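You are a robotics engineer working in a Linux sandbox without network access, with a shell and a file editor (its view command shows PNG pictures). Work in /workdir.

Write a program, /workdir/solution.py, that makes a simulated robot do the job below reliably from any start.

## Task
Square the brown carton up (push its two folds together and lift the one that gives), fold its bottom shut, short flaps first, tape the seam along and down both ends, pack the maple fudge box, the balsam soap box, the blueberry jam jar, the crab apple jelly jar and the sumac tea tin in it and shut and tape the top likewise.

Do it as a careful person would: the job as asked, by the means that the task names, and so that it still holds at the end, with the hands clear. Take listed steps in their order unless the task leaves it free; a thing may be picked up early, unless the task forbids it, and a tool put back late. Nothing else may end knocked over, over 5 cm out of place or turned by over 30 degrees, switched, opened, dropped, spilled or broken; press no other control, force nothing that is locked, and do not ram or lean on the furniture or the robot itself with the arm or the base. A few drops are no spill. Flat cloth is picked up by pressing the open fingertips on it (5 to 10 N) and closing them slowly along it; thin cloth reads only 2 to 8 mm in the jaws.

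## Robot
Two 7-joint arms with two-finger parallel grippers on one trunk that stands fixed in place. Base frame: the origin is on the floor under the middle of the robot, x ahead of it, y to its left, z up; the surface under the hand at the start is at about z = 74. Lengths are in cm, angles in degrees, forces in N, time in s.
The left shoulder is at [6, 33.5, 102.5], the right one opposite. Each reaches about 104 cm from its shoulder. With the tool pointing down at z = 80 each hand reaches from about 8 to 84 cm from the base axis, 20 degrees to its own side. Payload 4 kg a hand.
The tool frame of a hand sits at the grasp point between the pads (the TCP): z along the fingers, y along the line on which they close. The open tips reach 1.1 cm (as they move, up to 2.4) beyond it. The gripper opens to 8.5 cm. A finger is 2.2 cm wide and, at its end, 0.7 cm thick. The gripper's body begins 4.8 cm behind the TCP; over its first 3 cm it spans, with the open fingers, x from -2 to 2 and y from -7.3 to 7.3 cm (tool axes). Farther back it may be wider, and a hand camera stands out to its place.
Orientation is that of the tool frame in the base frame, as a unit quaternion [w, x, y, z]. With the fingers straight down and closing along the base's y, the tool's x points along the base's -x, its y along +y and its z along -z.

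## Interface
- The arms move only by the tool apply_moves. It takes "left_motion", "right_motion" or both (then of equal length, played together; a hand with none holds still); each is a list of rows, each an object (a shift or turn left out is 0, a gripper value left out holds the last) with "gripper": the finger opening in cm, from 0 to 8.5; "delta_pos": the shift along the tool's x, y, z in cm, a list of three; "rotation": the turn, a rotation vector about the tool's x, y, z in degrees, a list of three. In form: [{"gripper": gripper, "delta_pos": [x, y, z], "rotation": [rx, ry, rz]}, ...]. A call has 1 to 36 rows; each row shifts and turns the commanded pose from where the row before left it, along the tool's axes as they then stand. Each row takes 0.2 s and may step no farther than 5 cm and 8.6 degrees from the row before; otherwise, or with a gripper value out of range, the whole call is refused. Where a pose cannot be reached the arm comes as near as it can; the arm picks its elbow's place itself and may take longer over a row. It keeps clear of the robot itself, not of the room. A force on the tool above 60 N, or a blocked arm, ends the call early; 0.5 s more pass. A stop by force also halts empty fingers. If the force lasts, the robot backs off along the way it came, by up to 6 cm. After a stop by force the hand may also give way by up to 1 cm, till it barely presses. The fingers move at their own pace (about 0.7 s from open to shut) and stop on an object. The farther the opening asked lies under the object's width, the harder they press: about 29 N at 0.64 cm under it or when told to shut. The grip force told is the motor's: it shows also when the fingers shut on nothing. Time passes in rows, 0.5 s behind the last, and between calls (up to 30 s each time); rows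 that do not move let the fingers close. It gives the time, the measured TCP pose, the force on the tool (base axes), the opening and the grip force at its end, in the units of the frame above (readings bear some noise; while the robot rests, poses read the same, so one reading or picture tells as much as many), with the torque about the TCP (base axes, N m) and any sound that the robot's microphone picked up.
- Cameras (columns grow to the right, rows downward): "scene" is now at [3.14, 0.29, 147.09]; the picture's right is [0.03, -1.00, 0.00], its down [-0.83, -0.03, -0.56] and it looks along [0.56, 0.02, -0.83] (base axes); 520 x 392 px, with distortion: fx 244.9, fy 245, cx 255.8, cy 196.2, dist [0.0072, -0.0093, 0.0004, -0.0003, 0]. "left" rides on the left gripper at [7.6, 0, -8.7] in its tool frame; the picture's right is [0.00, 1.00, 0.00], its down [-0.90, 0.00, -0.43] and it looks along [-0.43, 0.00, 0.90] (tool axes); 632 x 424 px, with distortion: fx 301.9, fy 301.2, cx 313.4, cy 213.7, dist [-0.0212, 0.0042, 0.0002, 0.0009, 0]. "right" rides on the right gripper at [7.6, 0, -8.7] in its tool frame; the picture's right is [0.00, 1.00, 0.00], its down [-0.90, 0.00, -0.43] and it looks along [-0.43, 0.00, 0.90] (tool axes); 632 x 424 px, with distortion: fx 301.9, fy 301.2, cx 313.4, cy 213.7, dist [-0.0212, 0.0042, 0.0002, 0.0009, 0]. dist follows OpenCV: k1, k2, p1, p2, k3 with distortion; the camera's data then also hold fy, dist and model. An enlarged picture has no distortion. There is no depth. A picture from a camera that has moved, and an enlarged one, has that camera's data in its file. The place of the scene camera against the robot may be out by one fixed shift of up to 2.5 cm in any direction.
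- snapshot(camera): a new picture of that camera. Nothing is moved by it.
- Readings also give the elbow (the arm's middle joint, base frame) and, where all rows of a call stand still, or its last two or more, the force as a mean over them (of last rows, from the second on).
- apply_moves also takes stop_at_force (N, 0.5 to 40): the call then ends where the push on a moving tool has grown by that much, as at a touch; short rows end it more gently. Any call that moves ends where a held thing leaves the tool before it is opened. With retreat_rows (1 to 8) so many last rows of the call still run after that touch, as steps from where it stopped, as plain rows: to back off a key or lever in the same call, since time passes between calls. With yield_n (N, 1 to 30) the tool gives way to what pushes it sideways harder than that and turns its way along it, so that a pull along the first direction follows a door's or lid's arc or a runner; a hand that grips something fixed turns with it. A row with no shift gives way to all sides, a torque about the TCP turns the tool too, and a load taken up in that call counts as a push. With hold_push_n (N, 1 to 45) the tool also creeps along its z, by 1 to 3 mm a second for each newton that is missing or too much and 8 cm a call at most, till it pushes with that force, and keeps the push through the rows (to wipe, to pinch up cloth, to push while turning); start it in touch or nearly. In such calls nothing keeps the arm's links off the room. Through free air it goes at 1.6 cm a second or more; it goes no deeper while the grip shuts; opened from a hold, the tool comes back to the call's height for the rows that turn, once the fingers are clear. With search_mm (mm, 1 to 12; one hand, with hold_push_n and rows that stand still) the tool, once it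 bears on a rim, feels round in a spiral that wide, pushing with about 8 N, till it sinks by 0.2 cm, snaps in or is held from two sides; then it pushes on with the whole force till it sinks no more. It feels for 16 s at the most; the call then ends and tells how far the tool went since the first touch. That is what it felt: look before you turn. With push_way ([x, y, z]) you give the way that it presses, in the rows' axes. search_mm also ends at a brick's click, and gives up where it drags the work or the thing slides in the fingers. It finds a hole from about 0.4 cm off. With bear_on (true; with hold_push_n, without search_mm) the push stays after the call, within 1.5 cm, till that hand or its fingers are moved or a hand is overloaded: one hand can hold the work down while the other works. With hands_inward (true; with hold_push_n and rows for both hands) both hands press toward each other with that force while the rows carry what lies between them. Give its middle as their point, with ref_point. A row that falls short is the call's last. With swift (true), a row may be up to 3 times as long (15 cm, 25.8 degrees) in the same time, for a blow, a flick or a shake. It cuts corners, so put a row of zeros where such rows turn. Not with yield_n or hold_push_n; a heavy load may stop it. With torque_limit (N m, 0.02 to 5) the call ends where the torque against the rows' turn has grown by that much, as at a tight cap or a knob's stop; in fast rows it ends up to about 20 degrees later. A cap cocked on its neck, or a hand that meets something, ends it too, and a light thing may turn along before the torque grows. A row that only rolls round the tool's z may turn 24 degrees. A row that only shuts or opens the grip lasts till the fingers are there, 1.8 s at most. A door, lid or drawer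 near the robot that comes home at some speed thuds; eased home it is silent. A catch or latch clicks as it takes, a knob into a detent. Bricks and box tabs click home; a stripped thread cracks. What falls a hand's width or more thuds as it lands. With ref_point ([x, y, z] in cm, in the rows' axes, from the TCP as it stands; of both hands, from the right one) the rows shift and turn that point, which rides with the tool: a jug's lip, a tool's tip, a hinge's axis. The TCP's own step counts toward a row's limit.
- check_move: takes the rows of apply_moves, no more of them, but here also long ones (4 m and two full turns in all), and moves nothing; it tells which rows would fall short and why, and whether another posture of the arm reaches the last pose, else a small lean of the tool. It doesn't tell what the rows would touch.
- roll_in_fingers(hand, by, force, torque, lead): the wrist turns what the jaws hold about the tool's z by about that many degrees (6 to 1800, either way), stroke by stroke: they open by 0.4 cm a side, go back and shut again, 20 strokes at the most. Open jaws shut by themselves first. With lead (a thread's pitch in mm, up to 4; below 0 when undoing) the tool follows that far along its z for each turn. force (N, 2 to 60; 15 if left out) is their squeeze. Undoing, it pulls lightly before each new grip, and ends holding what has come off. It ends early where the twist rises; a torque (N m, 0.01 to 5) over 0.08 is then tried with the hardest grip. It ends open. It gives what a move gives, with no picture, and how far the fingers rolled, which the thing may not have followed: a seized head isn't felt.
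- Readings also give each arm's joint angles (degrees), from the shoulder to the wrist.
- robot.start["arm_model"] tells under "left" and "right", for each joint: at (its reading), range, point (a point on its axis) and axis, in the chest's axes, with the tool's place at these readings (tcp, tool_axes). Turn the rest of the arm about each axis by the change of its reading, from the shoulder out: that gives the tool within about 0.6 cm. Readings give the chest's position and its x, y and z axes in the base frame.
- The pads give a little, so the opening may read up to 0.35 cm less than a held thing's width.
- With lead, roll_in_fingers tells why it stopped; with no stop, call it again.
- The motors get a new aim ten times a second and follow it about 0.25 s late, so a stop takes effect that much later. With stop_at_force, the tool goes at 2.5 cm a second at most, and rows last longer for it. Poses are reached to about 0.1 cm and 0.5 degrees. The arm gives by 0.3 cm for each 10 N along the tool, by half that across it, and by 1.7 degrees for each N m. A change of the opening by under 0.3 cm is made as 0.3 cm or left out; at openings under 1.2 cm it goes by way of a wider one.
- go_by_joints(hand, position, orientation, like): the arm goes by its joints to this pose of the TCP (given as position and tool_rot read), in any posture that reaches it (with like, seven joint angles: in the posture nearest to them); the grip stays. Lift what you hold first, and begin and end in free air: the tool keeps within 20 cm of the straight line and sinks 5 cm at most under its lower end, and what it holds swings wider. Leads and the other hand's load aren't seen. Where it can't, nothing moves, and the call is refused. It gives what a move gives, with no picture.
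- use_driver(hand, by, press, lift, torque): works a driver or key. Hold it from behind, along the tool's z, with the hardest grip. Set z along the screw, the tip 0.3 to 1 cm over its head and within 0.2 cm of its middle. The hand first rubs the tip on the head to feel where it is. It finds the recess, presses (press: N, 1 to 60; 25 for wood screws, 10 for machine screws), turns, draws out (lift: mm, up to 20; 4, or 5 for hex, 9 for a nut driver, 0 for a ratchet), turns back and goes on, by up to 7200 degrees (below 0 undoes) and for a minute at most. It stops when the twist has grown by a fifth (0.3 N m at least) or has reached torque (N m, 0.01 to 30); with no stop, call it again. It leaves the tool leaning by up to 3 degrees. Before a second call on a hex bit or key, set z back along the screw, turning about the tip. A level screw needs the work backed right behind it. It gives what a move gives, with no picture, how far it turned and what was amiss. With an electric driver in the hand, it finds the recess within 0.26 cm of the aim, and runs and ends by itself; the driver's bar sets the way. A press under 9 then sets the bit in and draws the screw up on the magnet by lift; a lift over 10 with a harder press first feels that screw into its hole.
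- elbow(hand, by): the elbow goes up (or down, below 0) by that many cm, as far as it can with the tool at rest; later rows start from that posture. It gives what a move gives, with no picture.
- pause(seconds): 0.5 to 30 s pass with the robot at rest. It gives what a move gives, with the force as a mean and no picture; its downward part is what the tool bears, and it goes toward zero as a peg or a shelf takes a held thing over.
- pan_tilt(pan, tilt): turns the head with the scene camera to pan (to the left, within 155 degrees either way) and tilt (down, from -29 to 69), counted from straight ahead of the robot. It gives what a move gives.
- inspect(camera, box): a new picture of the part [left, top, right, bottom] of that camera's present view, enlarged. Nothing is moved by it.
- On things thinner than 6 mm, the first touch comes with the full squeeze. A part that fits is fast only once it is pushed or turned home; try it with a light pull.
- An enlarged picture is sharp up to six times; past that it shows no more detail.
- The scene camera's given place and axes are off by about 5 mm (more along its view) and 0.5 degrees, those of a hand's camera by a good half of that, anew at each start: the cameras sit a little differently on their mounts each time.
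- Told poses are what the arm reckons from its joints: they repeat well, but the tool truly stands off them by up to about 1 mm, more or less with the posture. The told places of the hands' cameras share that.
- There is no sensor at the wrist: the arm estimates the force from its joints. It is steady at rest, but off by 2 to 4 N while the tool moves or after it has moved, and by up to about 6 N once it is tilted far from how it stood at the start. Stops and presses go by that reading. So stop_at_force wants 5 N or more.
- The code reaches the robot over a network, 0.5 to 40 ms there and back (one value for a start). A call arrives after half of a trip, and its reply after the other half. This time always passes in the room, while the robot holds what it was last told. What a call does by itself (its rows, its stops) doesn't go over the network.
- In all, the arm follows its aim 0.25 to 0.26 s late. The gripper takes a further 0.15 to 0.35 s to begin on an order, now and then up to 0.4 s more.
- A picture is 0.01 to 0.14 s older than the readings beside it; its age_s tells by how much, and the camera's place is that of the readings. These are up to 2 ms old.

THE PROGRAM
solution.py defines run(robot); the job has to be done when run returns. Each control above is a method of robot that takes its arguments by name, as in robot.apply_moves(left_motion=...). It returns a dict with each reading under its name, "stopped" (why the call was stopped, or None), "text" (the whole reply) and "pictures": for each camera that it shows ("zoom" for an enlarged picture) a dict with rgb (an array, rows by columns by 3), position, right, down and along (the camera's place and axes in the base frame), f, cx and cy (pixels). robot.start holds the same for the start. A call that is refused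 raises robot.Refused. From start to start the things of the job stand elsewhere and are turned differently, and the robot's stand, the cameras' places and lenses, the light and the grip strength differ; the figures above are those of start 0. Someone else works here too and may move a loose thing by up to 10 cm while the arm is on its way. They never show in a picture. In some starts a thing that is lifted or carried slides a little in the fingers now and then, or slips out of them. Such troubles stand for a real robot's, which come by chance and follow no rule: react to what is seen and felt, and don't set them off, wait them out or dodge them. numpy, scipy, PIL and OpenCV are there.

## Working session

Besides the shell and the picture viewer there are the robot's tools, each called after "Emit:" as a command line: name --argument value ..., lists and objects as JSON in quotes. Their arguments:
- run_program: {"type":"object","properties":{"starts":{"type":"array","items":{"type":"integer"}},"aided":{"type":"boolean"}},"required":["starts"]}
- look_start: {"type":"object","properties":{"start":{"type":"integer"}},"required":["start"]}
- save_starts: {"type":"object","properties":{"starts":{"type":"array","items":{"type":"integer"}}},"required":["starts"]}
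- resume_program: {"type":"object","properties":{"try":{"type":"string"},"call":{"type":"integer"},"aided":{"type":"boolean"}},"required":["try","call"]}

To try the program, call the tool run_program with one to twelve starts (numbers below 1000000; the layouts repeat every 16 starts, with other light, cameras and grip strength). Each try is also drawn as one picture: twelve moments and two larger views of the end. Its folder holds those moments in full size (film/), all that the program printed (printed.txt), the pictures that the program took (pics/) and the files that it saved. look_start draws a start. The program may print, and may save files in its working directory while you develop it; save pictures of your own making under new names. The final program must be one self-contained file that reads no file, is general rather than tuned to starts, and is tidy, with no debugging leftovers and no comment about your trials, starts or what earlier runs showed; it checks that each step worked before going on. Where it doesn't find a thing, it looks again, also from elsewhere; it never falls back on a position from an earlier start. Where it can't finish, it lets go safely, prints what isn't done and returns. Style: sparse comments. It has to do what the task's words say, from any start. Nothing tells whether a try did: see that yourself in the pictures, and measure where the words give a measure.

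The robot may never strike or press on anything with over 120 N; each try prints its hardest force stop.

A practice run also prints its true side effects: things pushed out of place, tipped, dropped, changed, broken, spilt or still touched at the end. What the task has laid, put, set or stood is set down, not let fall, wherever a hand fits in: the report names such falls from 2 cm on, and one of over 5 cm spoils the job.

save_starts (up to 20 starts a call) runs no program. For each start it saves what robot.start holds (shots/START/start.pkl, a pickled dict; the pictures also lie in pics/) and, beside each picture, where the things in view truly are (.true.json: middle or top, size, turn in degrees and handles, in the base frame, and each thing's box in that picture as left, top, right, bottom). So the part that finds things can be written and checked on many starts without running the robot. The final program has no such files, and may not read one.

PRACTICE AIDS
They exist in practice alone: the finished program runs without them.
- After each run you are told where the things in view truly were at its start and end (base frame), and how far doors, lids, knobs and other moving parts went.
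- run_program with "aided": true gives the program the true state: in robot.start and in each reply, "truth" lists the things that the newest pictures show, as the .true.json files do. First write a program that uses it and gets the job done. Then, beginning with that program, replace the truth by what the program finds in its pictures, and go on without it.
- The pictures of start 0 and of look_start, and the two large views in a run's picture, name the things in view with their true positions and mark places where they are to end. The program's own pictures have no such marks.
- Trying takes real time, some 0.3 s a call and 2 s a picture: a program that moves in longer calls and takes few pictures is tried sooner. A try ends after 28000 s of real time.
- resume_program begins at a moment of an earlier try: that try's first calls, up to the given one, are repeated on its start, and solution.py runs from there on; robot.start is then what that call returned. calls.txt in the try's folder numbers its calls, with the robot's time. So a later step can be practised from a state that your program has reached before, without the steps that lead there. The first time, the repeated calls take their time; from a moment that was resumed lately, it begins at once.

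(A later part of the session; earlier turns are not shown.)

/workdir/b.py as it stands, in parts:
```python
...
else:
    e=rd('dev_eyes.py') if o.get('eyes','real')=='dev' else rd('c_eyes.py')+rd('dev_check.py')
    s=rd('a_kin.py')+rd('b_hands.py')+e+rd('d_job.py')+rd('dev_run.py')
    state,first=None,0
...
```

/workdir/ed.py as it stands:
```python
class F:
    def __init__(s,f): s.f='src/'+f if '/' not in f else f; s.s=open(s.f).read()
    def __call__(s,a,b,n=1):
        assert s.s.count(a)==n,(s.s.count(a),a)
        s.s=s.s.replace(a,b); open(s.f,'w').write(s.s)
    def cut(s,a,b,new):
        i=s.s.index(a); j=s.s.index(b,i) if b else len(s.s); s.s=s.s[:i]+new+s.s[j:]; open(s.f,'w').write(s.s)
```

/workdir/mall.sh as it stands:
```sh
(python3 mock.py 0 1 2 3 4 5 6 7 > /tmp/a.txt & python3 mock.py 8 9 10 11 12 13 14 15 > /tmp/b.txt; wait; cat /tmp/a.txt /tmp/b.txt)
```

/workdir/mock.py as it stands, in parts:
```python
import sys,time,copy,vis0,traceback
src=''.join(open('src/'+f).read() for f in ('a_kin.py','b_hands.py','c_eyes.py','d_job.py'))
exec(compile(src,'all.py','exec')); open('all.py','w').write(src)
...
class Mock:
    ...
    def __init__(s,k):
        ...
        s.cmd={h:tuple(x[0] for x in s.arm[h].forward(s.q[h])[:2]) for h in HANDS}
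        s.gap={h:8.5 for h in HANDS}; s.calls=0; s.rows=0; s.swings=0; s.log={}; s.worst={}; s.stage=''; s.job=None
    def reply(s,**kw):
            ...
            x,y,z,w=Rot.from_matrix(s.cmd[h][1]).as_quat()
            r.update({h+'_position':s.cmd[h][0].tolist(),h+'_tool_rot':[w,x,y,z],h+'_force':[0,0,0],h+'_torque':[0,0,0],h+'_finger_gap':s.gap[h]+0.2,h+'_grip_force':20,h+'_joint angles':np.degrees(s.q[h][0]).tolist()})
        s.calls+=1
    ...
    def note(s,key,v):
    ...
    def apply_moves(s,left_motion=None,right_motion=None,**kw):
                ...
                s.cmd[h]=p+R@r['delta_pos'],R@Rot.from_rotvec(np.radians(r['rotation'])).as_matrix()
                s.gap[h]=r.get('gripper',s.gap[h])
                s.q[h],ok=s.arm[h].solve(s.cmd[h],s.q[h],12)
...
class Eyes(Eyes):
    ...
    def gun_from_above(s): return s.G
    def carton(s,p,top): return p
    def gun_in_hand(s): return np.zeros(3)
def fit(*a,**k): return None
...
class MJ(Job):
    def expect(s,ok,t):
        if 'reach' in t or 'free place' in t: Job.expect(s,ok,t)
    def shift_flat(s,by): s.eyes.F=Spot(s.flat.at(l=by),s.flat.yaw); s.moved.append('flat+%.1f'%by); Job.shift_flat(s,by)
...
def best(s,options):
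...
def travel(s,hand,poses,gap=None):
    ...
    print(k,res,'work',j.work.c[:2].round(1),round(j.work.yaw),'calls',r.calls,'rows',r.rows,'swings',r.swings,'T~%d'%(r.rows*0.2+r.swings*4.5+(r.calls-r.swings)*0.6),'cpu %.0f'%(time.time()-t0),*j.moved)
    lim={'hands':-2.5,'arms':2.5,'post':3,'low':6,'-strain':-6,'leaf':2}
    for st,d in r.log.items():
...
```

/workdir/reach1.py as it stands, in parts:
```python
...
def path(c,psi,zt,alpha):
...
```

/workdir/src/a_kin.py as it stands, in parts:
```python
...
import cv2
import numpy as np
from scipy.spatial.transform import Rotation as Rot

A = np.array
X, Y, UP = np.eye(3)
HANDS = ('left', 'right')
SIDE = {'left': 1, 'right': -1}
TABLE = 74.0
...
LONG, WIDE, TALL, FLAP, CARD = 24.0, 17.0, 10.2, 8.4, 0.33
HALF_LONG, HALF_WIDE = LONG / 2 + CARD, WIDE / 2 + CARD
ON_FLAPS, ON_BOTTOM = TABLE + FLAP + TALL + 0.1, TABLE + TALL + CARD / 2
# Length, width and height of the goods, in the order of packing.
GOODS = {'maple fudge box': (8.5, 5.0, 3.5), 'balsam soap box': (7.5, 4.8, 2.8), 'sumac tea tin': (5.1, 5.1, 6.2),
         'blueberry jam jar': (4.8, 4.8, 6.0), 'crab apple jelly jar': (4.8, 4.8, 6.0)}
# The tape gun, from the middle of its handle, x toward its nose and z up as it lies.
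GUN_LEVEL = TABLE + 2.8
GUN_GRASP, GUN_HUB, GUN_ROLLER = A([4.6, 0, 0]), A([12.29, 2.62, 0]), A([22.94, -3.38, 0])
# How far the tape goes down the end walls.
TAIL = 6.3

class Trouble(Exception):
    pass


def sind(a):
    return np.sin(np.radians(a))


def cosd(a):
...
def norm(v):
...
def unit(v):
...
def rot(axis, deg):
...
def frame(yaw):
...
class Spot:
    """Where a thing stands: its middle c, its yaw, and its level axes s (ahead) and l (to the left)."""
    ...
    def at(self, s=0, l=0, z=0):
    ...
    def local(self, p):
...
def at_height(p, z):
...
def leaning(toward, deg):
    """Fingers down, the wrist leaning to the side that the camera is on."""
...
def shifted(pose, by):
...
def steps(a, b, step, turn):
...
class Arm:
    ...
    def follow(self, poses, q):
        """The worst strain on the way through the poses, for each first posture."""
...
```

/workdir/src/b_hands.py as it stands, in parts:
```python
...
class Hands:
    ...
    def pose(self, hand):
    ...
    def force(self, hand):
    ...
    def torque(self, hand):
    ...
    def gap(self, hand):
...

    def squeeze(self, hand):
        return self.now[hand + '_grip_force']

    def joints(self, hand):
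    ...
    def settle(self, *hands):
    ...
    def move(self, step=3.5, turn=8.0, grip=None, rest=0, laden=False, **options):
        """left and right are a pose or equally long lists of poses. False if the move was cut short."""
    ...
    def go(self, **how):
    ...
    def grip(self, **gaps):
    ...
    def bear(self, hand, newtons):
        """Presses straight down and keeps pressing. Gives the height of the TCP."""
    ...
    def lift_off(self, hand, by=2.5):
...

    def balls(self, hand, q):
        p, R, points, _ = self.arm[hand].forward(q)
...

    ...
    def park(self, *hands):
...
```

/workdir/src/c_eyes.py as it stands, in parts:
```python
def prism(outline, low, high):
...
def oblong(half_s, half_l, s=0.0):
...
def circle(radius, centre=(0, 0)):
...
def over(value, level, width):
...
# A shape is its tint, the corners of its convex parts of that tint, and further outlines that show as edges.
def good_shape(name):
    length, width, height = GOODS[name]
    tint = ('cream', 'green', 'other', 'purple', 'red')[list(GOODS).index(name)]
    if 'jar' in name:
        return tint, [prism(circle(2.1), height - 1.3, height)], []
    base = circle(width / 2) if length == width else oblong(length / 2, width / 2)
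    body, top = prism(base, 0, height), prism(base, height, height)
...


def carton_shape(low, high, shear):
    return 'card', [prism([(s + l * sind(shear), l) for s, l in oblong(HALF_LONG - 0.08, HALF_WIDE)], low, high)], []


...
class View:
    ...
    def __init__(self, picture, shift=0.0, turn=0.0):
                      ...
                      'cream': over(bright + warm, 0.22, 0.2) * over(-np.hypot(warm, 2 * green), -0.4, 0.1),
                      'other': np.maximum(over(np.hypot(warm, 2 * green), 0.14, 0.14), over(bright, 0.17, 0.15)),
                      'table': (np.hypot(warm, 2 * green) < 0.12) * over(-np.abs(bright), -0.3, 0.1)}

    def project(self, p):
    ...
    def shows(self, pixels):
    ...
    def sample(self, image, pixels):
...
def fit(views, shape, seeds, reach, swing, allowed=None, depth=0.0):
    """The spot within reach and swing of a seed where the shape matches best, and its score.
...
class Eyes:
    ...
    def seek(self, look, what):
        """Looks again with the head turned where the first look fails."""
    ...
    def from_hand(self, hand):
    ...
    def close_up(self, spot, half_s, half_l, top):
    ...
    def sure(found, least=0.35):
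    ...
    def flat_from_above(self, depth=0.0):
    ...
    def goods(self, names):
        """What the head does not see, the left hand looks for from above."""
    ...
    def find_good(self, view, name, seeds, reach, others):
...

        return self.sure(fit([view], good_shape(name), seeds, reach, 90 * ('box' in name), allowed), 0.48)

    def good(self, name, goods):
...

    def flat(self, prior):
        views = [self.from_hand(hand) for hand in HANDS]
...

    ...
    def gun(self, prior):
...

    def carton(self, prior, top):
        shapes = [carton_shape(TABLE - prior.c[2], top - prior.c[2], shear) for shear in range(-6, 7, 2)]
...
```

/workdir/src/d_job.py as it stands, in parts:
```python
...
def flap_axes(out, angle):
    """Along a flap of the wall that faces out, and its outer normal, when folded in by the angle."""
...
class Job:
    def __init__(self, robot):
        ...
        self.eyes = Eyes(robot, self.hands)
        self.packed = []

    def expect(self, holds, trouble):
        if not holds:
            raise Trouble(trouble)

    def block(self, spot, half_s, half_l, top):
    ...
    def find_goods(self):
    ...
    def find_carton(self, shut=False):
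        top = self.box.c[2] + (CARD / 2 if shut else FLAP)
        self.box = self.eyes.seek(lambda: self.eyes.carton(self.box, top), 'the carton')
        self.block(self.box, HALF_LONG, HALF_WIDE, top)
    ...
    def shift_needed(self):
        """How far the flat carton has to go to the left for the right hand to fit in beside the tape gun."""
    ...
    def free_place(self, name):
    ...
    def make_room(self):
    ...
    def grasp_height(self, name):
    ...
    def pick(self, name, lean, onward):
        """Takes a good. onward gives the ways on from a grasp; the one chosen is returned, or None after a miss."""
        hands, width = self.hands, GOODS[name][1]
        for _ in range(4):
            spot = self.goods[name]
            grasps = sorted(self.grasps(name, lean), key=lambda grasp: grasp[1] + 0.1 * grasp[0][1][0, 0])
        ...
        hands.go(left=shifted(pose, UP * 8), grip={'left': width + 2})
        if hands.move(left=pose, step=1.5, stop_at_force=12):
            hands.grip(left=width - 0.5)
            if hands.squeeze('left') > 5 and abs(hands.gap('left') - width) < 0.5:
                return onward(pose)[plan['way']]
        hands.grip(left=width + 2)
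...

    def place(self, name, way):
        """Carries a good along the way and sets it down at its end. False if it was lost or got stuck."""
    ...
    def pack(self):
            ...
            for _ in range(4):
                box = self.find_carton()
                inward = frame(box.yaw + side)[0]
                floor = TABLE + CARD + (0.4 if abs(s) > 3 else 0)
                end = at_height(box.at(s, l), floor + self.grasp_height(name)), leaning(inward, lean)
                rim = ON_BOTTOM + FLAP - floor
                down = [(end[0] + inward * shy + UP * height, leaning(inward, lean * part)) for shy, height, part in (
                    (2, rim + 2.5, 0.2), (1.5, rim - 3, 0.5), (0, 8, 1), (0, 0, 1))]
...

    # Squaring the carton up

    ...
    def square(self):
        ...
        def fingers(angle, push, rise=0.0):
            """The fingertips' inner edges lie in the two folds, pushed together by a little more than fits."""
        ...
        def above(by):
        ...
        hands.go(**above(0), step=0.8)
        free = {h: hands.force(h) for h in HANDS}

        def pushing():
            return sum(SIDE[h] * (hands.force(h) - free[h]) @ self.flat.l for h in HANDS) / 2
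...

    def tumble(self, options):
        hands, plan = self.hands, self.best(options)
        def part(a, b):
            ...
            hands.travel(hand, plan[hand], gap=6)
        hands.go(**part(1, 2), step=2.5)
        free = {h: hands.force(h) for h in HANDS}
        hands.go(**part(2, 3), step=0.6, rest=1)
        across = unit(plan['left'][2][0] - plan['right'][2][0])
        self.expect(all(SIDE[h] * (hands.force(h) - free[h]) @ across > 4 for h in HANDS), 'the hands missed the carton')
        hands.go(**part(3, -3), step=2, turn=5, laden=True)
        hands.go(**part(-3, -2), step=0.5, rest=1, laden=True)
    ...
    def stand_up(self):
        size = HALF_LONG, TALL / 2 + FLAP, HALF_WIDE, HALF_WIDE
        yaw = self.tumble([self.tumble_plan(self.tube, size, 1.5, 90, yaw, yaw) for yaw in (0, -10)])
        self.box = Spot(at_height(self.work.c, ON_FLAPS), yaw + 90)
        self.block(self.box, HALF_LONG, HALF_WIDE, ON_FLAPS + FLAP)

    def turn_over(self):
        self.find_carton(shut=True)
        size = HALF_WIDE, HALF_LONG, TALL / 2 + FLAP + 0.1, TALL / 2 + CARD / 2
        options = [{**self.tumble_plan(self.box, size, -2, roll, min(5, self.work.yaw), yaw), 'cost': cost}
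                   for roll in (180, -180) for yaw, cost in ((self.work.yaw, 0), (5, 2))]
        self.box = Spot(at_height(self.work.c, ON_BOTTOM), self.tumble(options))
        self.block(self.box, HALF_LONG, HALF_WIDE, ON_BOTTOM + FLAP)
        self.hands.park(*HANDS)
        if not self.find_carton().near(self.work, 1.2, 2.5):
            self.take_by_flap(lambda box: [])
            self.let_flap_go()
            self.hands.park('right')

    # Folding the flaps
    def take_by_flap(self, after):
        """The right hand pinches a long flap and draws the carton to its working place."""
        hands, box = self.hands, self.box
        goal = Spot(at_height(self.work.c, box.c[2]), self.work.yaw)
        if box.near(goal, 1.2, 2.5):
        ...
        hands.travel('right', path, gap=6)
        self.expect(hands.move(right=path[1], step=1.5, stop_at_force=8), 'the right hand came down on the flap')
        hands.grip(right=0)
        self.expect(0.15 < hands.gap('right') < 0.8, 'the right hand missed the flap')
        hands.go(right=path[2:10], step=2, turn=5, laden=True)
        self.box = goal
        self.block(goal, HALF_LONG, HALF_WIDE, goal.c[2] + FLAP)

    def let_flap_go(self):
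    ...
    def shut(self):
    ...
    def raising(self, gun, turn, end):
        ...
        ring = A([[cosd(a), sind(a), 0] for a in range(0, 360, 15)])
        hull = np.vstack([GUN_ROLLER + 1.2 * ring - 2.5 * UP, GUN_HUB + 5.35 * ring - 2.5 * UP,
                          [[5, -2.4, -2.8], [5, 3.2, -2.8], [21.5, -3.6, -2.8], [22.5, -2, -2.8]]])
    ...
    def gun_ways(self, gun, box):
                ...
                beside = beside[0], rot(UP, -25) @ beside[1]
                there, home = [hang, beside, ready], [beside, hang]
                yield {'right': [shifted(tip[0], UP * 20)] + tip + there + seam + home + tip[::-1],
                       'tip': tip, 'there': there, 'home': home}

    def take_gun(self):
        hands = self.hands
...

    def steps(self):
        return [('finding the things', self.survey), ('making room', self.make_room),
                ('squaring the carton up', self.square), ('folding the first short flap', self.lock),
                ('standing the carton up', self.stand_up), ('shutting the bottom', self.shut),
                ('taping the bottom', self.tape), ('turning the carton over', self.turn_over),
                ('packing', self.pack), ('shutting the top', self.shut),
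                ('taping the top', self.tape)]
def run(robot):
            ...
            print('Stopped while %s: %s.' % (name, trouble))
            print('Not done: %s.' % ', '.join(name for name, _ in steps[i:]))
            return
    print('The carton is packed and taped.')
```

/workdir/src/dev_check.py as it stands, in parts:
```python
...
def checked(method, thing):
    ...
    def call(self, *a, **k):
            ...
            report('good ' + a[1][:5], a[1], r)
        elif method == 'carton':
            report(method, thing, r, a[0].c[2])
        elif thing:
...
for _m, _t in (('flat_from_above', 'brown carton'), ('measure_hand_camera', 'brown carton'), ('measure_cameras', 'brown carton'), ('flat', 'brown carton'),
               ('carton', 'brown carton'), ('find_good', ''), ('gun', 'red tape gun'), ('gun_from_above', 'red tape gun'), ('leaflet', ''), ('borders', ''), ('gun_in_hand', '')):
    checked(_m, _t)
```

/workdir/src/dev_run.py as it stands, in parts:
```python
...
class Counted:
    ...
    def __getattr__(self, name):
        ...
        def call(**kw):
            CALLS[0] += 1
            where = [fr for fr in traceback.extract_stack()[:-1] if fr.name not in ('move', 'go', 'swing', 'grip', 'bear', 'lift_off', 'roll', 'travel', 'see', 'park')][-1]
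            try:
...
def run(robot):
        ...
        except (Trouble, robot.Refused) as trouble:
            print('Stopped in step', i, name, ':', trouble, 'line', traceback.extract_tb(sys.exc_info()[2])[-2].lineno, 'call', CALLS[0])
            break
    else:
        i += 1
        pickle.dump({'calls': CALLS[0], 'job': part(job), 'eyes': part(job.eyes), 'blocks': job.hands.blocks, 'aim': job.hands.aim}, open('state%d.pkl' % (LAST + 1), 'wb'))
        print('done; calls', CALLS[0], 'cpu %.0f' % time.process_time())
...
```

```bash
cd /workdir && python3 - <<'EOF'
from ed import F
f=F('a_kin.py')
f("""import numpy as np
from scipy""","""import numpy as np
from scipy.optimize import least_squares
from scipy""")
f("""'sumac tea tin': (5.1, 5.1, 6.2),
         'blueberry jam jar': (4.8, 4.8, 6.0), 'crab apple jelly jar': (4.8, 4.8, 6.0)}""","""'blueberry jam jar': (4.8, 4.8, 6.0),
         'crab apple jelly jar': (4.8, 4.8, 6.0), 'sumac tea tin': (5.1, 5.1, 6.2)}""")
f("GUN_GRASP, GUN_HUB, GUN_ROLLER = A([4.6, 0, 0]), A([12.29, 2.62, 0]), A([22.94, -3.38, 0])","GUN_GRASP, GUN_HUB, GUN_ROLLER = A([4.6, 0, 0]), A([12.29, 2.62, 2.4]), A([22.94, -3.38, 0])")
f("""class Trouble(Exception):
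    pass
""","""class Trouble(Exception):
    pass


class Miss(Trouble):
    \"\"\"A trouble that has spoilt nothing, so that the step can be begun again.\"\"\"
""")

f=F('b_hands.py')
f("""    def squeeze(self, hand):
        return self.now[hand + '_grip_force']
""","""    def holds(self, hand):
        return self.now[hand + '_grip_force'] > 4 and self.gap(hand) > 0.15
""")
f("""    def balls(self, hand, q):""","""    def feel_down(self, hand, way):
        \"\"\"Follows the way down until what the hand holds rests on something; a touch has to repeat to count.\"\"\"
        touched = np.inf
        while True:
            rest = [pose for pose in way[:-1] if pose[0][2] < self.aim[hand][0][2] - 0.1] + way[-1:]
            through = self.move(**{hand: rest}, step=1.2, stop_at_force=7, laden=True)
            height = self.pose(hand)[0][2] - way[-1][0][2]
            if through or not self.holds(hand) or not 1.3 < height < touched - 0.8:
                return height
            touched = height

    def back_off(self, *hands):
        self.settle(*hands)
        for hand in hands:
            if self.gap(hand) < 1:
                self.grip(**{hand: 2.5})
            p, R = self.aim[hand]
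            if p[2] < 102:
                back = p - R[:, 2] * 2
                self.move(**{hand: [(back, R), (at_height(back, min(104, p[2] + 12)), R)]}, step=2)
        self.park(*hands)

    def balls(self, hand, q):""")

f=F('c_eyes.py')
f("""def good_shape(name):
    length, width, height = GOODS[name]
    tint = ('cream', 'green', 'other', 'purple', 'red')[list(GOODS).index(name)]
    if 'jar' in name:
        return tint, [prism(circle(2.1), height - 1.3, height)], []
""","""def good_shape(name, on_card=False):
    length, width, height = GOODS[name]
    tint = ('cream', 'green', 'purple', 'red', 'other')[list(GOODS).index(name)]
    if 'jar' in name:
        return tint, [prism(circle(2.1), height - 1.3, height)], []
    if 'tin' in name and on_card:
        return 'grey', [prism(circle(width / 2), height - 1, height)], []
""")
f("""def carton_shape(low, high, shear):
    return 'card', [prism([(s + l * sind(shear), l) for s, l in oblong(HALF_LONG - 0.08, HALF_WIDE)], low, high)], []
""","""def carton_shape(half_s, half_l, low, high, shear):
    return 'card', [prism([(s + l * sind(shear), l) for s, l in oblong(half_s - 0.08, half_l)], low, high)], []
""")
f("""                      'other': np""","""                      'grey': over(-warm, -0.25, 0.2) * over(bright, -0.8, 0.3),
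                      'other': np""")
f("""        return self.sure(fit([view], good_shape(name), seeds, reach, 90 * ('box' in name), allowed), 0.48)
""","""        return self.sure(fit([view], good_shape(name), seeds, reach, 90 * ('box' in name), allowed), 0.54)
""")
f("""    def flat(self, prior):""","""    def between_fingers(self, name, prior):
        return self.sure(fit([self.from_hand('left')], good_shape(name), [prior], 4, 10 * ('box' in name)), 0.5)

    def in_carton(self, name, box):
        def allowed(p):
            return np.all(np.abs(box.local(p)[:, :2]) < [LONG / 2 - 1.5, WIDE / 2 - 1.5], axis=1)

        seeds = [Spot(at_height(box.at(s, l), TABLE + 0.5), box.yaw) for s in (-7, 0, 7) for l in (-3.5, 3.5)]
        view = self.from_hand('left')
        return self.sure(fit([view], good_shape(name, True), seeds, 3.5, 90 * ('box' in name), allowed), 0.45)

    def flat(self, prior):""")
f.cut("    def carton(self, prior, top):",None,'''    def carton(self, prior, half_s, half_l, top):
        low, high = TABLE - prior.c[2], top - prior.c[2]
        shapes = [carton_shape(half_s, half_l, low, high, shear) for shear in range(-6, 7, 2)]
        spot, _ = fit([self.close_up(prior, half_s + 13, half_l + 13, top)], shapes[3], [prior], 12, 35)
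        view = self.close_up(spot, half_s + 4, half_l + 4, top)
        return self.sure(max((fit([view], shape, [spot], 1.5, 3) for shape in shapes), key=lambda f: f[1]), 0.4)

    def gun_in_hand(self):
        """The hub's shift in the gun's axes and its turn about the closing line, from the dark ring round it."""
        view, (p, R) = self.from_hand('right'), self.hands.pose('right')
        axes = R @ leaning(X, 0).T
        view.position, view.axes = (view.position - p) @ axes + GUN_GRASP - GUN_HUB, axes.T @ view.axes
        ring = A([[cosd(a), sind(a), 0] for a in range(0, 360, 4)])

        def pixels(slip, points):
            return view.project(slip[:3] + points @ rot(Y, slip[3]).T)

        def red_inside(slip):
            inner, outer = (pixels(slip, ring[None] * radius) for radius in (3.35, 3.85))
            red = view.tints['red']
            return np.mean((view.sample(red, inner) - view.sample(red, outer)) * view.shows(outer))

        slip = max((A([x, 0, z, turn]) for x in np.arange(-1.5, 3.5, 0.25) for z in np.arange(-3.5, 2, 0.25)
                    for turn in (-10, 5, 20)), key=red_inside)
        dark = cv2.morphologyEx(view.tone.max(axis=2), cv2.MORPH_BLACKHAT, np.ones((19, 19), np.uint8))
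        for span in (0.5, 0.3, 0.15):
            across = pixels(slip, ring[:, None] * np.linspace(3.6 - span, 3.6 + span, 61)[:, None])
            depth = view.sample(dark, across) * view.shows(across).all(axis=1)[:, None]
            seen = depth.max(axis=1) > 0.3
            if seen.sum() < 20:
                return None
            weight = np.maximum(depth - 0.6 * depth.max(axis=1, keepdims=True), 0)[seen, :, None]
            marks, points = (across[seen] * weight).sum(axis=1) / weight.sum(axis=1), ring[seen] * 3.6
            normals = unit(pixels(slip, points @ rot(UP, 1)) - pixels(slip, points))[:, ::-1] * [1, -1]

            def misses(slip):
                return np.r_[((pixels(slip, points) - marks) * normals).sum(axis=1), slip[1]]

            def slopes(slip):
                return A([(misses(slip + d) - misses(slip)) / d.max() for d in np.diag([0.02, 0.02, 0.02, 0.3])]).T

            slip = least_squares(misses, slip, slopes, loss='soft_l1', x_scale=[1, 1, 1, 10]).x
        return slip * [1, 0, 1, 1] if np.median(np.abs(misses(slip))) < 1 else None
''')

f=F('d_job.py')
f("""        self.packed = []

    def expect(self, holds, trouble):
        if not holds:
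            raise Trouble(trouble)
""","""        self.packed = {}
        self.gun_back = None

    def expect(self, holds, trouble, kind=Trouble):
        if not holds:
            raise kind(trouble)

    def retry(self, step):
        for _ in range(4):
            try:
                return step()
            except Miss as miss:
                print('Once more: %s.' % miss)
                self.hands.back_off(*HANDS)
        return step()

    def expect_still(self, found, spot):
        self.expect(not found or found.near(spot, 2.2, 6), 'the carton has moved', Miss)
""")
f("self.eyes.carton(self.box, top)","self.eyes.carton(self.box, HALF_LONG, HALF_WIDE, top)")
f("""        if hands.move(left=pose, step=1.5, stop_at_force=12):
            hands.grip(left=width - 0.5)
            if hands.squeeze('left') > 5 and""","""        if hands.move(left=pose, step=1.5, stop_at_force=12):
            self.eyes.between_fingers(name, found)
            hands.grip(left=width - 0.5)
            if hands.holds('left') and""")
f.cut("    def place(self, name, way):","    # Squaring the carton up",'''    def place(self, name, over, down):
        """Carries a good over and feels its way down. What cannot be set down there goes back to where it stood."""
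        hands, (_, width, height) = self.hands, GOODS[name]
        start, there = hands.aim['left'], False
        if hands.move(left=over + down[:1], laden=True):
            # A good that has slid in the fingers touches down early.
            there = hands.feel_down('left', down[1:]) < min(5.4, height - 0.2) and hands.holds('left')
            if there or not hands.holds('left'):
                hands.grip(left=width + 1)
            hands.move(left=[pose for pose in down[::-1] if pose[0][2] > hands.aim['left'][0][2] + 1] or down[0], step=2)
        if hands.holds('left'):
            level = max(hands.aim['left'][0][2] + 2, over[-1][0][2])
            hands.move(left=[(at_height(p, level), R) for p, R in (hands.aim['left'], start)], laden=True)
            hands.feel_down('left', [shifted(start, -UP * 0.4)])
            hands.grip(left=width + 1.5)
            hands.go(left=shifted(hands.aim['left'], UP * 10))
        return there

    def set_aside(self, name):
        def onward(pose):
            end = at_height(self.free_place(name), pose[0][2]), pose[1]
            return [[shifted(pose, UP * 9), shifted(end, UP * 9), shifted(end, UP * 5.5), shifted(end, -UP * 0.4)]]

        way = self.pick(name, 12, onward)
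        if way and self.place(name, way[:2], way[2:]):
            self.hands.go(left=shifted(way[-1], UP * 11))
            self.goods[name] = Spot(at_height(way[-1][0], TABLE), self.goods[name].yaw)
        else:
            self.find_goods()

    def put_in(self, name, s, l, side, lean):
        """s and l are the place along and across the seam; the camera's side and the lean keep the hand inside."""
        box = self.find_carton()
        inward = frame(box.yaw + side)[0]
        floor = TABLE + CARD + (0.4 if abs(s) > 3 else 0)
        end, rim = at_height(box.at(s, l), floor + self.grasp_height(name)), ON_BOTTOM + FLAP - floor
        down = [(end + inward * shy + UP * height, leaning(inward, lean * part)) for shy, height, part in (
            (2, rim + 4, 0.2), (1.5, rim - 3, 0.5), (0, 8, 1), (0, -0.4, 1))]

        def onward(pose):
            high = at_height(pose[0], down[0][0][2]) - X * max(0, pose[0][0] - 60) * 0.5
            return [[shifted(pose, UP * 8), (high, pose[1])] + down]

        way = self.pick(name, lean, onward)
        if way:
            there = self.place(name, way[:2], down)
            if norm(self.hands.aim['left'][0] - down[0][0]) > 2:
                self.hands.travel('left', down[:1])
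            self.hands.grip(left=8.5)
            found = self.eyes.in_carton(name, box)
            if found or there:
                self.packed[name] = found or Spot(end, box.yaw)
                del self.goods[name]
        self.hands.park('left')

    def pack(self):
        """The boxes go to the ends, where the short flaps dip in, and the tall things across the middle."""
        slots = ((-7.25, 0, 0, 12), (7.75, 0, 180, 12), (1.0, 0, 180, 12), (-1.0, -5.4, 90, 22), (-1.0, 5.4, -90, 22))
        for name, slot in zip(GOODS, slots):
            for _ in range(5):
                self.put_in(name, *slot)
                if name in self.packed:
                    break
                self.find_goods()
            self.expect(name in self.packed, 'the %s is not packed' % name)

''')
f.cut("""        for _ in range(4):
            if self.shift_needed() > 0.5:""","        free = {h: hands.force(h) for h in HANDS}\n\n        def pushing","""        def come():
            found = self.eyes.seek(self.eyes.flat_from_above, 'the flat carton')
            if not found.near(self.flat, 1, 2):
                self.flat = found
                self.block(self.flat, TALL / 2 + FLAP, (LONG + WIDE) / 2, TABLE + 1.3)
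                self.make_room()
            if self.shift_needed() > 0.5:
                self.shift_flat(self.shift_needed())
            plan = through(above(17), above(0), fingers(45, 0), fingers(90, 0))
            for hand in HANDS:
                hands.travel(hand, plan[hand], gap=8.5)
            found = self.eyes.flat(self.flat)
            self.expect(found and found.near(self.flat, 1.5, 4), 'the carton has moved', Miss)
            self.flat = found
            hands.go(**above(2.5), grip={h: gap for h in HANDS})
            self.expect(hands.move(**above(0), step=0.8, stop_at_force=10), 'a hand came down on the carton', Miss)
            self.expect_still(self.eyes.flat_from_above(), self.flat)

        self.retry(come)
""")
f("def tumble(self, options):","def tumble(self, options, spot, size):")
f("""        hands.go(**part(1, 2), step=2.5)
""","""        self.expect(hands.move(**part(1, 2), step=2.5, stop_at_force=14), 'a hand came down on the carton', Miss)
        self.expect_still(self.eyes.carton(spot, *size), spot)
""")
f("""        self.expect(all(SIDE[h] * (hands.force(h) - free[h]) @ across > 4 for h in HANDS), 'the hands missed the carton')
""","""        pressing = min(SIDE[h] * (hands.force(h) - free[h]) @ across for h in HANDS)
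        self.expect(pressing > 4, 'the hands missed the carton', Miss)
""")
f("""        size = HALF_LONG, TALL / 2 + FLAP, HALF_WIDE, HALF_WIDE
        yaw = self.tumble([self.tumble_plan(self.tube, size, 1.5, 90, yaw, yaw) for yaw in (0, -10)])
""","""        size = HALF_LONG, TALL / 2 + FLAP, HALF_WIDE, HALF_WIDE
        outline = TALL / 2 + FLAP, HALF_LONG, TABLE + 2 * HALF_WIDE
        found = self.eyes.carton(self.tube, *outline)
        if found and not found.near(self.tube, 1.5, 4):
            self.tube = found
            self.block(found, *outline)
        options = [self.tumble_plan(self.tube, size, 1.5, 90, yaw, yaw) for yaw in (0, -10)]
        yaw = self.tumble(options, self.tube, outline)
""")
f("""        self.box = Spot(at_height(self.work.c, ON_BOTTOM), self.tumble(options))
        self.block(self.box, HALF_LONG, HALF_WIDE, ON_BOTTOM + FLAP)
        self.hands.park(*HANDS)
        if not self.find_carton().near(self.work, 1.2, 2.5):
            self.take_by_flap(lambda box: [])
            self.let_flap_go()
            self.hands.park('right')
""","""        yaw = self.tumble(options, self.box, (HALF_LONG, HALF_WIDE, ON_FLAPS + CARD / 2))
        self.box = Spot(at_height(self.work.c, ON_BOTTOM), yaw)
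        self.block(self.box, HALF_LONG, HALF_WIDE, ON_BOTTOM + FLAP)
        self.hands.park(*HANDS)
""")
f("""        box = self.find_carton()
        inward""","""        box = self.find_carton()
        if not box.near(self.work, 3, 8):
            box = self.retry(lambda: self.take_by_flap(lambda box: []))
            self.let_flap_go()
            self.hands.park('right')
        inward""")
f("""        hands, box = self.hands, self.box
        goal = Spot(at""","""        hands, box = self.hands, self.find_carton()
        goal = Spot(at""")
f("""'the right hand came down on the flap')""","""'a hand came down on the flap', Miss)""")
f("""'the right hand missed the flap')
        hands.go(right=path[2:10], step=2, turn=5, laden=True)
        self.box = goal
        self.block(goal, HALF_LONG, HALF_WIDE, goal.c[2] + FLAP)
""","""'the right hand missed the flap', Miss)
        self.expect(hands.move(right=path[2:10], step=2, turn=5, laden=True), 'the flap slipped', Miss)
        self.box = goal
        self.expect(self.find_carton().near(goal, 1.5, 4), 'the carton has moved', Miss)
        return self.box
""")
f("""        self.find_carton()
        self.take_by_flap(right_flap)
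        box = self.find_carton()
""","""        box = self.retry(lambda: self.take_by_flap(right_flap))
""")
f("""GUN_HUB + 5.35 * ring - 2.5 * UP,""","""at_height(GUN_HUB, -2.5) + 5.35 * ring,""")
f.cut("    def take_gun(self):","    def steps(self):",'''    def watch_gun(self):
        slip = self.eyes.gun_in_hand()
        if slip is not None:
            self.slip = slip - self.as_taken
        return slip is not None and np.all(np.abs(self.slip) < [3, 1, 3, 20])

    def carry_gun(self, poses, step=0.8, turn=4):
        """Moves the gun as if it sat in the fingers just as it was taken."""
        def made_up_for(pose):
            axes = pose[1] @ leaning(X, 0).T
            hub, axes = pose[0] + axes @ (GUN_HUB - GUN_GRASP), axes @ rot(Y, -self.slip[3])
            return self.gun_pose(hub - axes @ (GUN_HUB + self.slip[:3]), axes)

        if not self.hands.move(right=[made_up_for(pose) for pose in poses], step=step, turn=turn, laden=True):
            self.expect(self.hands.holds('right'), 'the tape gun slipped out', Miss)
            raise Trouble('the tape gun is held up: %s' % (self.hands.now['stopped'] or 'out of reach'))

    def take_gun(self):
        hands, before = self.hands, self.gun
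        hands.travel('right', self.best(list(self.gun_ways(before, self.box)))['right'], gap=6.5)
        self.gun = self.eyes.gun(before) or before
        self.expect(self.gun is not before and self.gun.near(before, 3, 10), 'the tape gun has moved', Miss)
        plan = min(self.gun_ways(self.gun, self.box),
                   key=lambda way: hands.arm['right'].follow(way['right'], hands.joints('right')[None])[0])
        hands.go(right=shifted(plan['tip'][0], UP * 7))
        self.expect(hands.move(right=plan['tip'][0], step=1.5, stop_at_force=12), 'a hand came down on the gun', Miss)
        hands.grip(right=0)
        self.as_taken, self.slip = self.eyes.gun_in_hand(), np.zeros(4)
        taken = 1.7 < hands.gap('right') < 2.6 and self.as_taken is not None and norm(self.as_taken[:3]) < 1.2
        self.expect(taken, 'the right hand missed the tape gun', Miss)
        self.gun_back = self.gun_back or plan['home'][1:] + plan['tip'][::-1]
        self.beside = plan['there'][1]
        self.carry_gun(plan['tip'][1:], 2, 8)
        self.carry_gun(plan['there'][:2], 3, 8)

    def put_gun_back(self):
        self.watch_gun()
        self.carry_gun(self.gun_back[:1], 3, 8)
        self.watch_gun()
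        self.carry_gun(self.gun_back[1:], 2, 8)
        self.gun, self.gun_back = self.gun_home, None

    def feel_wall(self, pose_at, sign):
        """Brings the roller to a wall in small steps; tells how far in from its expected place the wall was felt."""
        hands, across = self.hands, self.box.l
        free = hands.torque('right') @ across
        for depth in np.arange(-1.0, 1.9, 0.3):
            self.carry_gun([pose_at(depth)], 3)
            grown = sign * (hands.torque('right') @ across - free)
            if grown > 0.35:
                return depth - min(grown - 0.35, 0.3)
        return 1.0

    def lay_tape(self, firmer):
        """Up the far wall, along the seam and down the near wall. True if the tape was heard to run all the way."""
        hands, box = self.hands, self.box
        s, top, cant = box.s, box.at(z=CARD / 2), self.cant(box)
        far, near = top + s * HALF_LONG, top - s * HALF_LONG

        def runs(poses, step):
            hands.heard = ''
            self.carry_gun(poses, step)
            return 'rip' in hands.heard

        def on_far(depth, below=TAIL):
            return self.on_far(box, depth, below, -88, cant)

        def on_top(along, pitch, depth=0.55):
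            return self.roller_at(top + s * along - UP * (depth + firmer), UP, -s, pitch)

        def on_near(depth, below=1.5, pitch=42):
            return self.roller_at(near + s * depth - UP * below, -s, -UP, pitch)

        self.carry_gun([on_far(-1.4, -2)], 3, 8)
        self.watch_gun()
        self.carry_gun([on_far(-1.3)], 2)
        wall = self.feel_wall(on_far, -1)
        if not runs([on_far(wall + 1 + firmer), self.on_far(box, wall + 1 + firmer, 0, -72, 0)], 0.5):
            self.carry_gun([on_far(-1.4, -2), self.beside], 3, 8)
            return False
        corner = far - s * (wall - 0.1)
        self.carry_gun([self.roller_at(corner - n * np.interp(a, [0, 90], [1.1, 0.55]), n, way, -72 + a * 0.41)
                        for a in range(15, 91, 15) for way, n in [flap_axes(s, a)]])
        self.watch_gun()
        along = runs([on_top(3, -35)], 0.8)
        if abs(box.local(hands.pose('left')[0])[1]) < 5.5:
            aside = self.aside(box, hands.pose('left'))
            hands.lift_off('left', 4)
            hands.go(left=aside[1:], grip={'left': 5})
            hands.bear('left', 22)
        self.watch_gun()
        end = -HALF_LONG - wall + 0.1
        along &= runs([on_top(-5, -45), on_top(end, -52), on_top(end - 1, -52, 0.4)], 0.8)
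        self.carry_gun([on_near(-wall - 1.6, -0.6)])
        self.watch_gun()
        self.carry_gun([on_near(-wall - 1.5)])
        wall = self.feel_wall(lambda depth: on_near(depth - wall), 1) - wall
        down = runs([on_near(wall + 0.4 + firmer), on_near(wall + 0.4 + firmer, TAIL)], 0.5)
        # Drawing the gun away parts the tape.
        self.carry_gun([on_near(wall - 2, TAIL, 50), on_near(wall - 3, -5, 50)], 1.5)
        self.carry_gun([self.beside], 3, 8)
        return along and down

    def tape(self):
        hands, taped, passes = self.hands, False, 0
        for _ in range(6):
            try:
                self.take_gun()
                while not taped and passes < 3 and self.watch_gun():
                    passes += 1
                    taped = self.lay_tape(0.15 * (passes - 1))
                self.put_gun_back()
            except Miss as miss:
                print('Once more: %s.' % miss)
            hands.grip(right=5)
            hands.back_off('right')
            if not self.gun_back and (taped or passes == 3):
                break
            self.gun = self.eyes.seek(self.eyes.gun_from_above, 'the tape gun')
        hands.lift_off('left', 4)
        hands.go(left=shifted(hands.aim['left'], self.box.l * 8 + UP * 4))
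        hands.park('left')
        self.expect(taped, 'the tape does not take')
        self.expect(not self.gun_back, 'the tape gun is not put back')

    def let_go(self):
        """Puts the tape gun down if it is held, and takes the hands away."""
        hands = self.hands
        try:
            if self.gun_back and hands.holds('right'):
                hands.settle('right')
                hands.move(right=[shifted(hands.aim['right'], UP * 4)], step=1, laden=True)
                self.carry_gun([self.beside], 2)
                self.put_gun_back()
                hands.grip(right=5)
            hands.back_off(*HANDS)
        except (Trouble, hands.robot.Refused) as trouble:
            print('The hands stay where they are: %s.' % trouble)

''')
f("""        self.gun_back = self.gun_back or plan['home'][1:] + plan['tip'][::-1]
""","""        if not self.gun_back:
            self.gun_home, self.gun_back = self.gun, plan['there'][:1] + plan['tip'][::-1]
""")
f("""                there, home = [hang, beside, ready], [beside, hang]
                yield {'right': [shifted(tip[0], UP * 20)] + tip + there + seam + home + tip[::-1],
                       'tip': tip, 'there': there, 'home': home}
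""","""                there = [hang, beside]
                yield {'right': [shifted(tip[0], UP * 20)] + tip + there + [ready] + seam + (tip + there)[::-1],
                       'tip': tip, 'there': there}
""")
f("self.carry_gun(plan['there'][:2], 3, 8)","self.carry_gun(plan['there'], 3, 8)")
f("('standing the carton up', self.stand_up)","('standing the carton up', lambda: self.retry(self.stand_up))")
f("""('shutting the bottom', self.shut),
                ('taping the bottom', self.tape), ('turning the carton over', self.turn_over),
""","""
                ('shutting the bottom', self.shut), ('taping the bottom', self.tape),
                ('turning the carton over', lambda: self.retry(self.turn_over)),
""")
f("self.stand_up)), \n","self.stand_up)),\n")
f("""steps[i:]))
            return
""","""steps[i:]))
            job.let_go()
            return
""")
f=F('./mock.py')
f("    def carton(s,p,top): return p\n    def gun_in_hand(s): return np.zeros(3)","    def carton(s,p,*a): return p\n    def gun_in_hand(s): return np.zeros(4)\n    def between_fingers(s,*a): pass\n    def in_carton(s,*a): pass")
f("h+'_grip_force':20,","h+'_grip_force':20*s.shut[h],")
f("s.calls=0;","s.calls=0; s.shut={h:0 for h in HANDS};")
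f("                s.gap[h]=r.get('gripper',s.gap[h])","                if 'gripper' in r: s.shut[h]=r['gripper']<s.gap[h]\n                s.gap[h]=r.get('gripper',s.gap[h])")
f("def expect(s,ok,t):\n        if 'reach' in t or 'free place' in t: Job.expect(s,ok,t)","def expect(s,ok,t,k=Trouble):\n        if 'reach' in t or 'free place' in t or 'tape does' in t or 'packed' in t: Job.expect(s,ok,t)")
f("'arms':2.5,","'arms':1,")
f=F('dev_check.py')
f("""        elif method == 'carton':
            report(method, thing, r, a[0].c[2])""","""        elif method in ('between_fingers', 'in_carton'):
            report(method + ' ' + a[0][:5], a[0], r)
        elif method == 'carton':
            report(method, thing, r, a[0].c[2]) if a[1] < 13 else log('EYE', CALLS[0], 'tube', r and ((r.c - a[0].c).round(1).tolist(), round(r.yaw - a[0].yaw, 1)), 'score %.2f' % SCORE[0])""")
f("('gun_in_hand', ''))","('gun_in_hand', ''), ('between_fingers', ''), ('in_carton', ''))")
f=F('dev_run.py')
f("'travel', 'see', 'park')","'travel', 'see', 'park', 'carry_gun', 'runs')")
f("""'call', CALLS[0])
            break""","""'call', CALLS[0])
            log('STOP', trouble)
            robot.snapshot(camera='scene')
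            job.let_go()
            break""")
EOF
export OMP_NUM_THREADS=1; V=1 sh mall.sh 2>&1 | sed 's/, /,/g' | cut -c1-110
```

```text
0 ok work [ 48. -12.] 16 calls 281 rows 1953 swings 53 T~765 cpu 12 suma[41,0]>[56,17] blue[52,8]>[66,16] bals
   SHORT packing left [ 44.6 -13.  100.2] [ 0.03 -0.11 -0.99] [ 23.  53. -71.  59.  50.  88. 175.]
   SHORT packing left [ 44.6 -13.  102.2] [ 0.03 -0.11 -0.99] [ 23.  54. -75.  57.  52.  92. 175.]
1 ok work [ 47.  -11.6] 17 calls 297 rows 2043 swings 53 T~793 cpu 13 suma[54,-11]>[65,9] mapl[46,-2]>[41,17] 
2 ok work [ 48. -12.] 16 calls 254 rows 1806 swings 50 T~708 cpu 12 bals[62,13]>[60,19]
3 ok work [ 47.  -11.6] 17 calls 242 rows 1744 swings 49 T~685 cpu 11
4 ok work [ 47.  -11.6] 17 calls 286 rows 1957 swings 53 T~769 cpu 12 bals[58,2]>[61,13] suma[44,0]>[31,9] blu
5 ok work [ 48.5 -12.2] 15 calls 257 rows 1800 swings 55 T~728 cpu 11 bals[65,-1]>[69,20]
6 ok work [ 47.  -11.6] 17 calls 249 rows 1839 swings 42 T~681 cpu 11 bals[58,16]>[66,17]
7 ok work [ 47.  -11.6] 17 calls 252 rows 1795 swings 49 T~701 cpu 11 mapl[49,8]>[40,16]
8 ok work [ 47.  -11.6] 17 calls 272 rows 1907 swings 48 T~731 cpu 12 suma[52,-2]>[63,15] bals[61,3]>[60,26] m
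9 ok work [39.5 -9. ] 25 calls 269 rows 1878 swings 43 T~704 cpu 12 bals[47,13]>[53,22] suma[59,11]>[62,15] fl
     taping the bottom {'post': 0.2,'-strain': -6.2}
     taping the top {'post': 0.2,'-strain': -7.9,'leaf': 0.1}
10 ok work [ 48. -12.] 16 calls 271 rows 1925 swings 46 T~727 cpu 12 suma[53,-4]>[56,17] blue[40,-1]>[40,26] b
11 ok work [ 47.  -11.6] 17 calls 258 rows 1845 swings 47 T~707 cpu 11 crab[38,16]>[34,18] flat+1.7
12 ok work [ 47.  -11.6] 17 calls 253 rows 1801 swings 48 T~699 cpu 12 crab[49,12]>[50,18]
     taping the top {'leaf': -1.8}
13 ok work [ 47.  -11.6] 17 calls 262 rows 1874 swings 49 T~723 cpu 11 bals[47,1]>[59,14] suma[38,4]>[43,26]
14 ok work [39.5 -9. ] 25 calls 249 rows 1741 swings 52 T~700 cpu 11
     taping the bottom {'post': 0.2,'-strain': -6.2}
     taping the top {'post': 0.2,'-strain': -7.9}
15 ok work [ 47.  -11.6] 17 calls 245 rows 1806 swings 45 T~683 cpu 11 flat+0.6
```

```bash
cd /workdir && python3 - <<'EOF'
from ed import F
f=F('a_kin.py')
f("""        cost += (np.maximum(0, 112""","""        cost += 6 * np.maximum(0, 1 - room.min(axis=1) / 5)
        cost += (np.maximum(0, 112""")
f=F('./mock.py')
f("""            s.note('-strain',""","""            s.note('room',np.degrees(np.minimum(s.q[h]-s.arm[h].low,s.arm[h].high-s.q[h])).min())
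            s.note('-strain',""")
f("'-strain':-6,","'-strain':-99,'room':5,")
EOF
export OMP_NUM_THREADS=1; V=1 sh mall.sh 2>&1 | sed 's/, /,/g; s/work.*//' | cut -c1-110 | tr '\n' ' ' | sed 's/  */ /g'
```

```text
0 ok 1 ok 2 ok 3 ok packing {'room': 4.9} shutting the top {'room': 5.0} 4 ok shutting the top {'room': 4.5} 5 ok 6 ok shutting the top {'room': 4.7} 7 ok packing {'room': 1.5} shutting the top {'room': 4.6} 8 ok 9 ok folding the first short flap {'room': 1.9} taping the bottom {'post': 0.2} taping the top {'post': 0.2,'room': 2.7,'leaf': 0.1} 10 ok 11 ok folding the first short flap {'room': 4.6} packing {'room': 3.1} shutting the top {'room': 4.6} 12 ok shutting the top {'room': 4.4} taping the top {'leaf': -1.8} 13 ok 14 ok folding the first short flap {'room': 3.5} taping the bottom {'post': 0.2} packing {'room': 2.2} taping the top {'post': 0.2,'room': 2.8} 15 ok 
```

```bash
cd /workdir && ./b.py eyes=real
```

```text
(no output)
```

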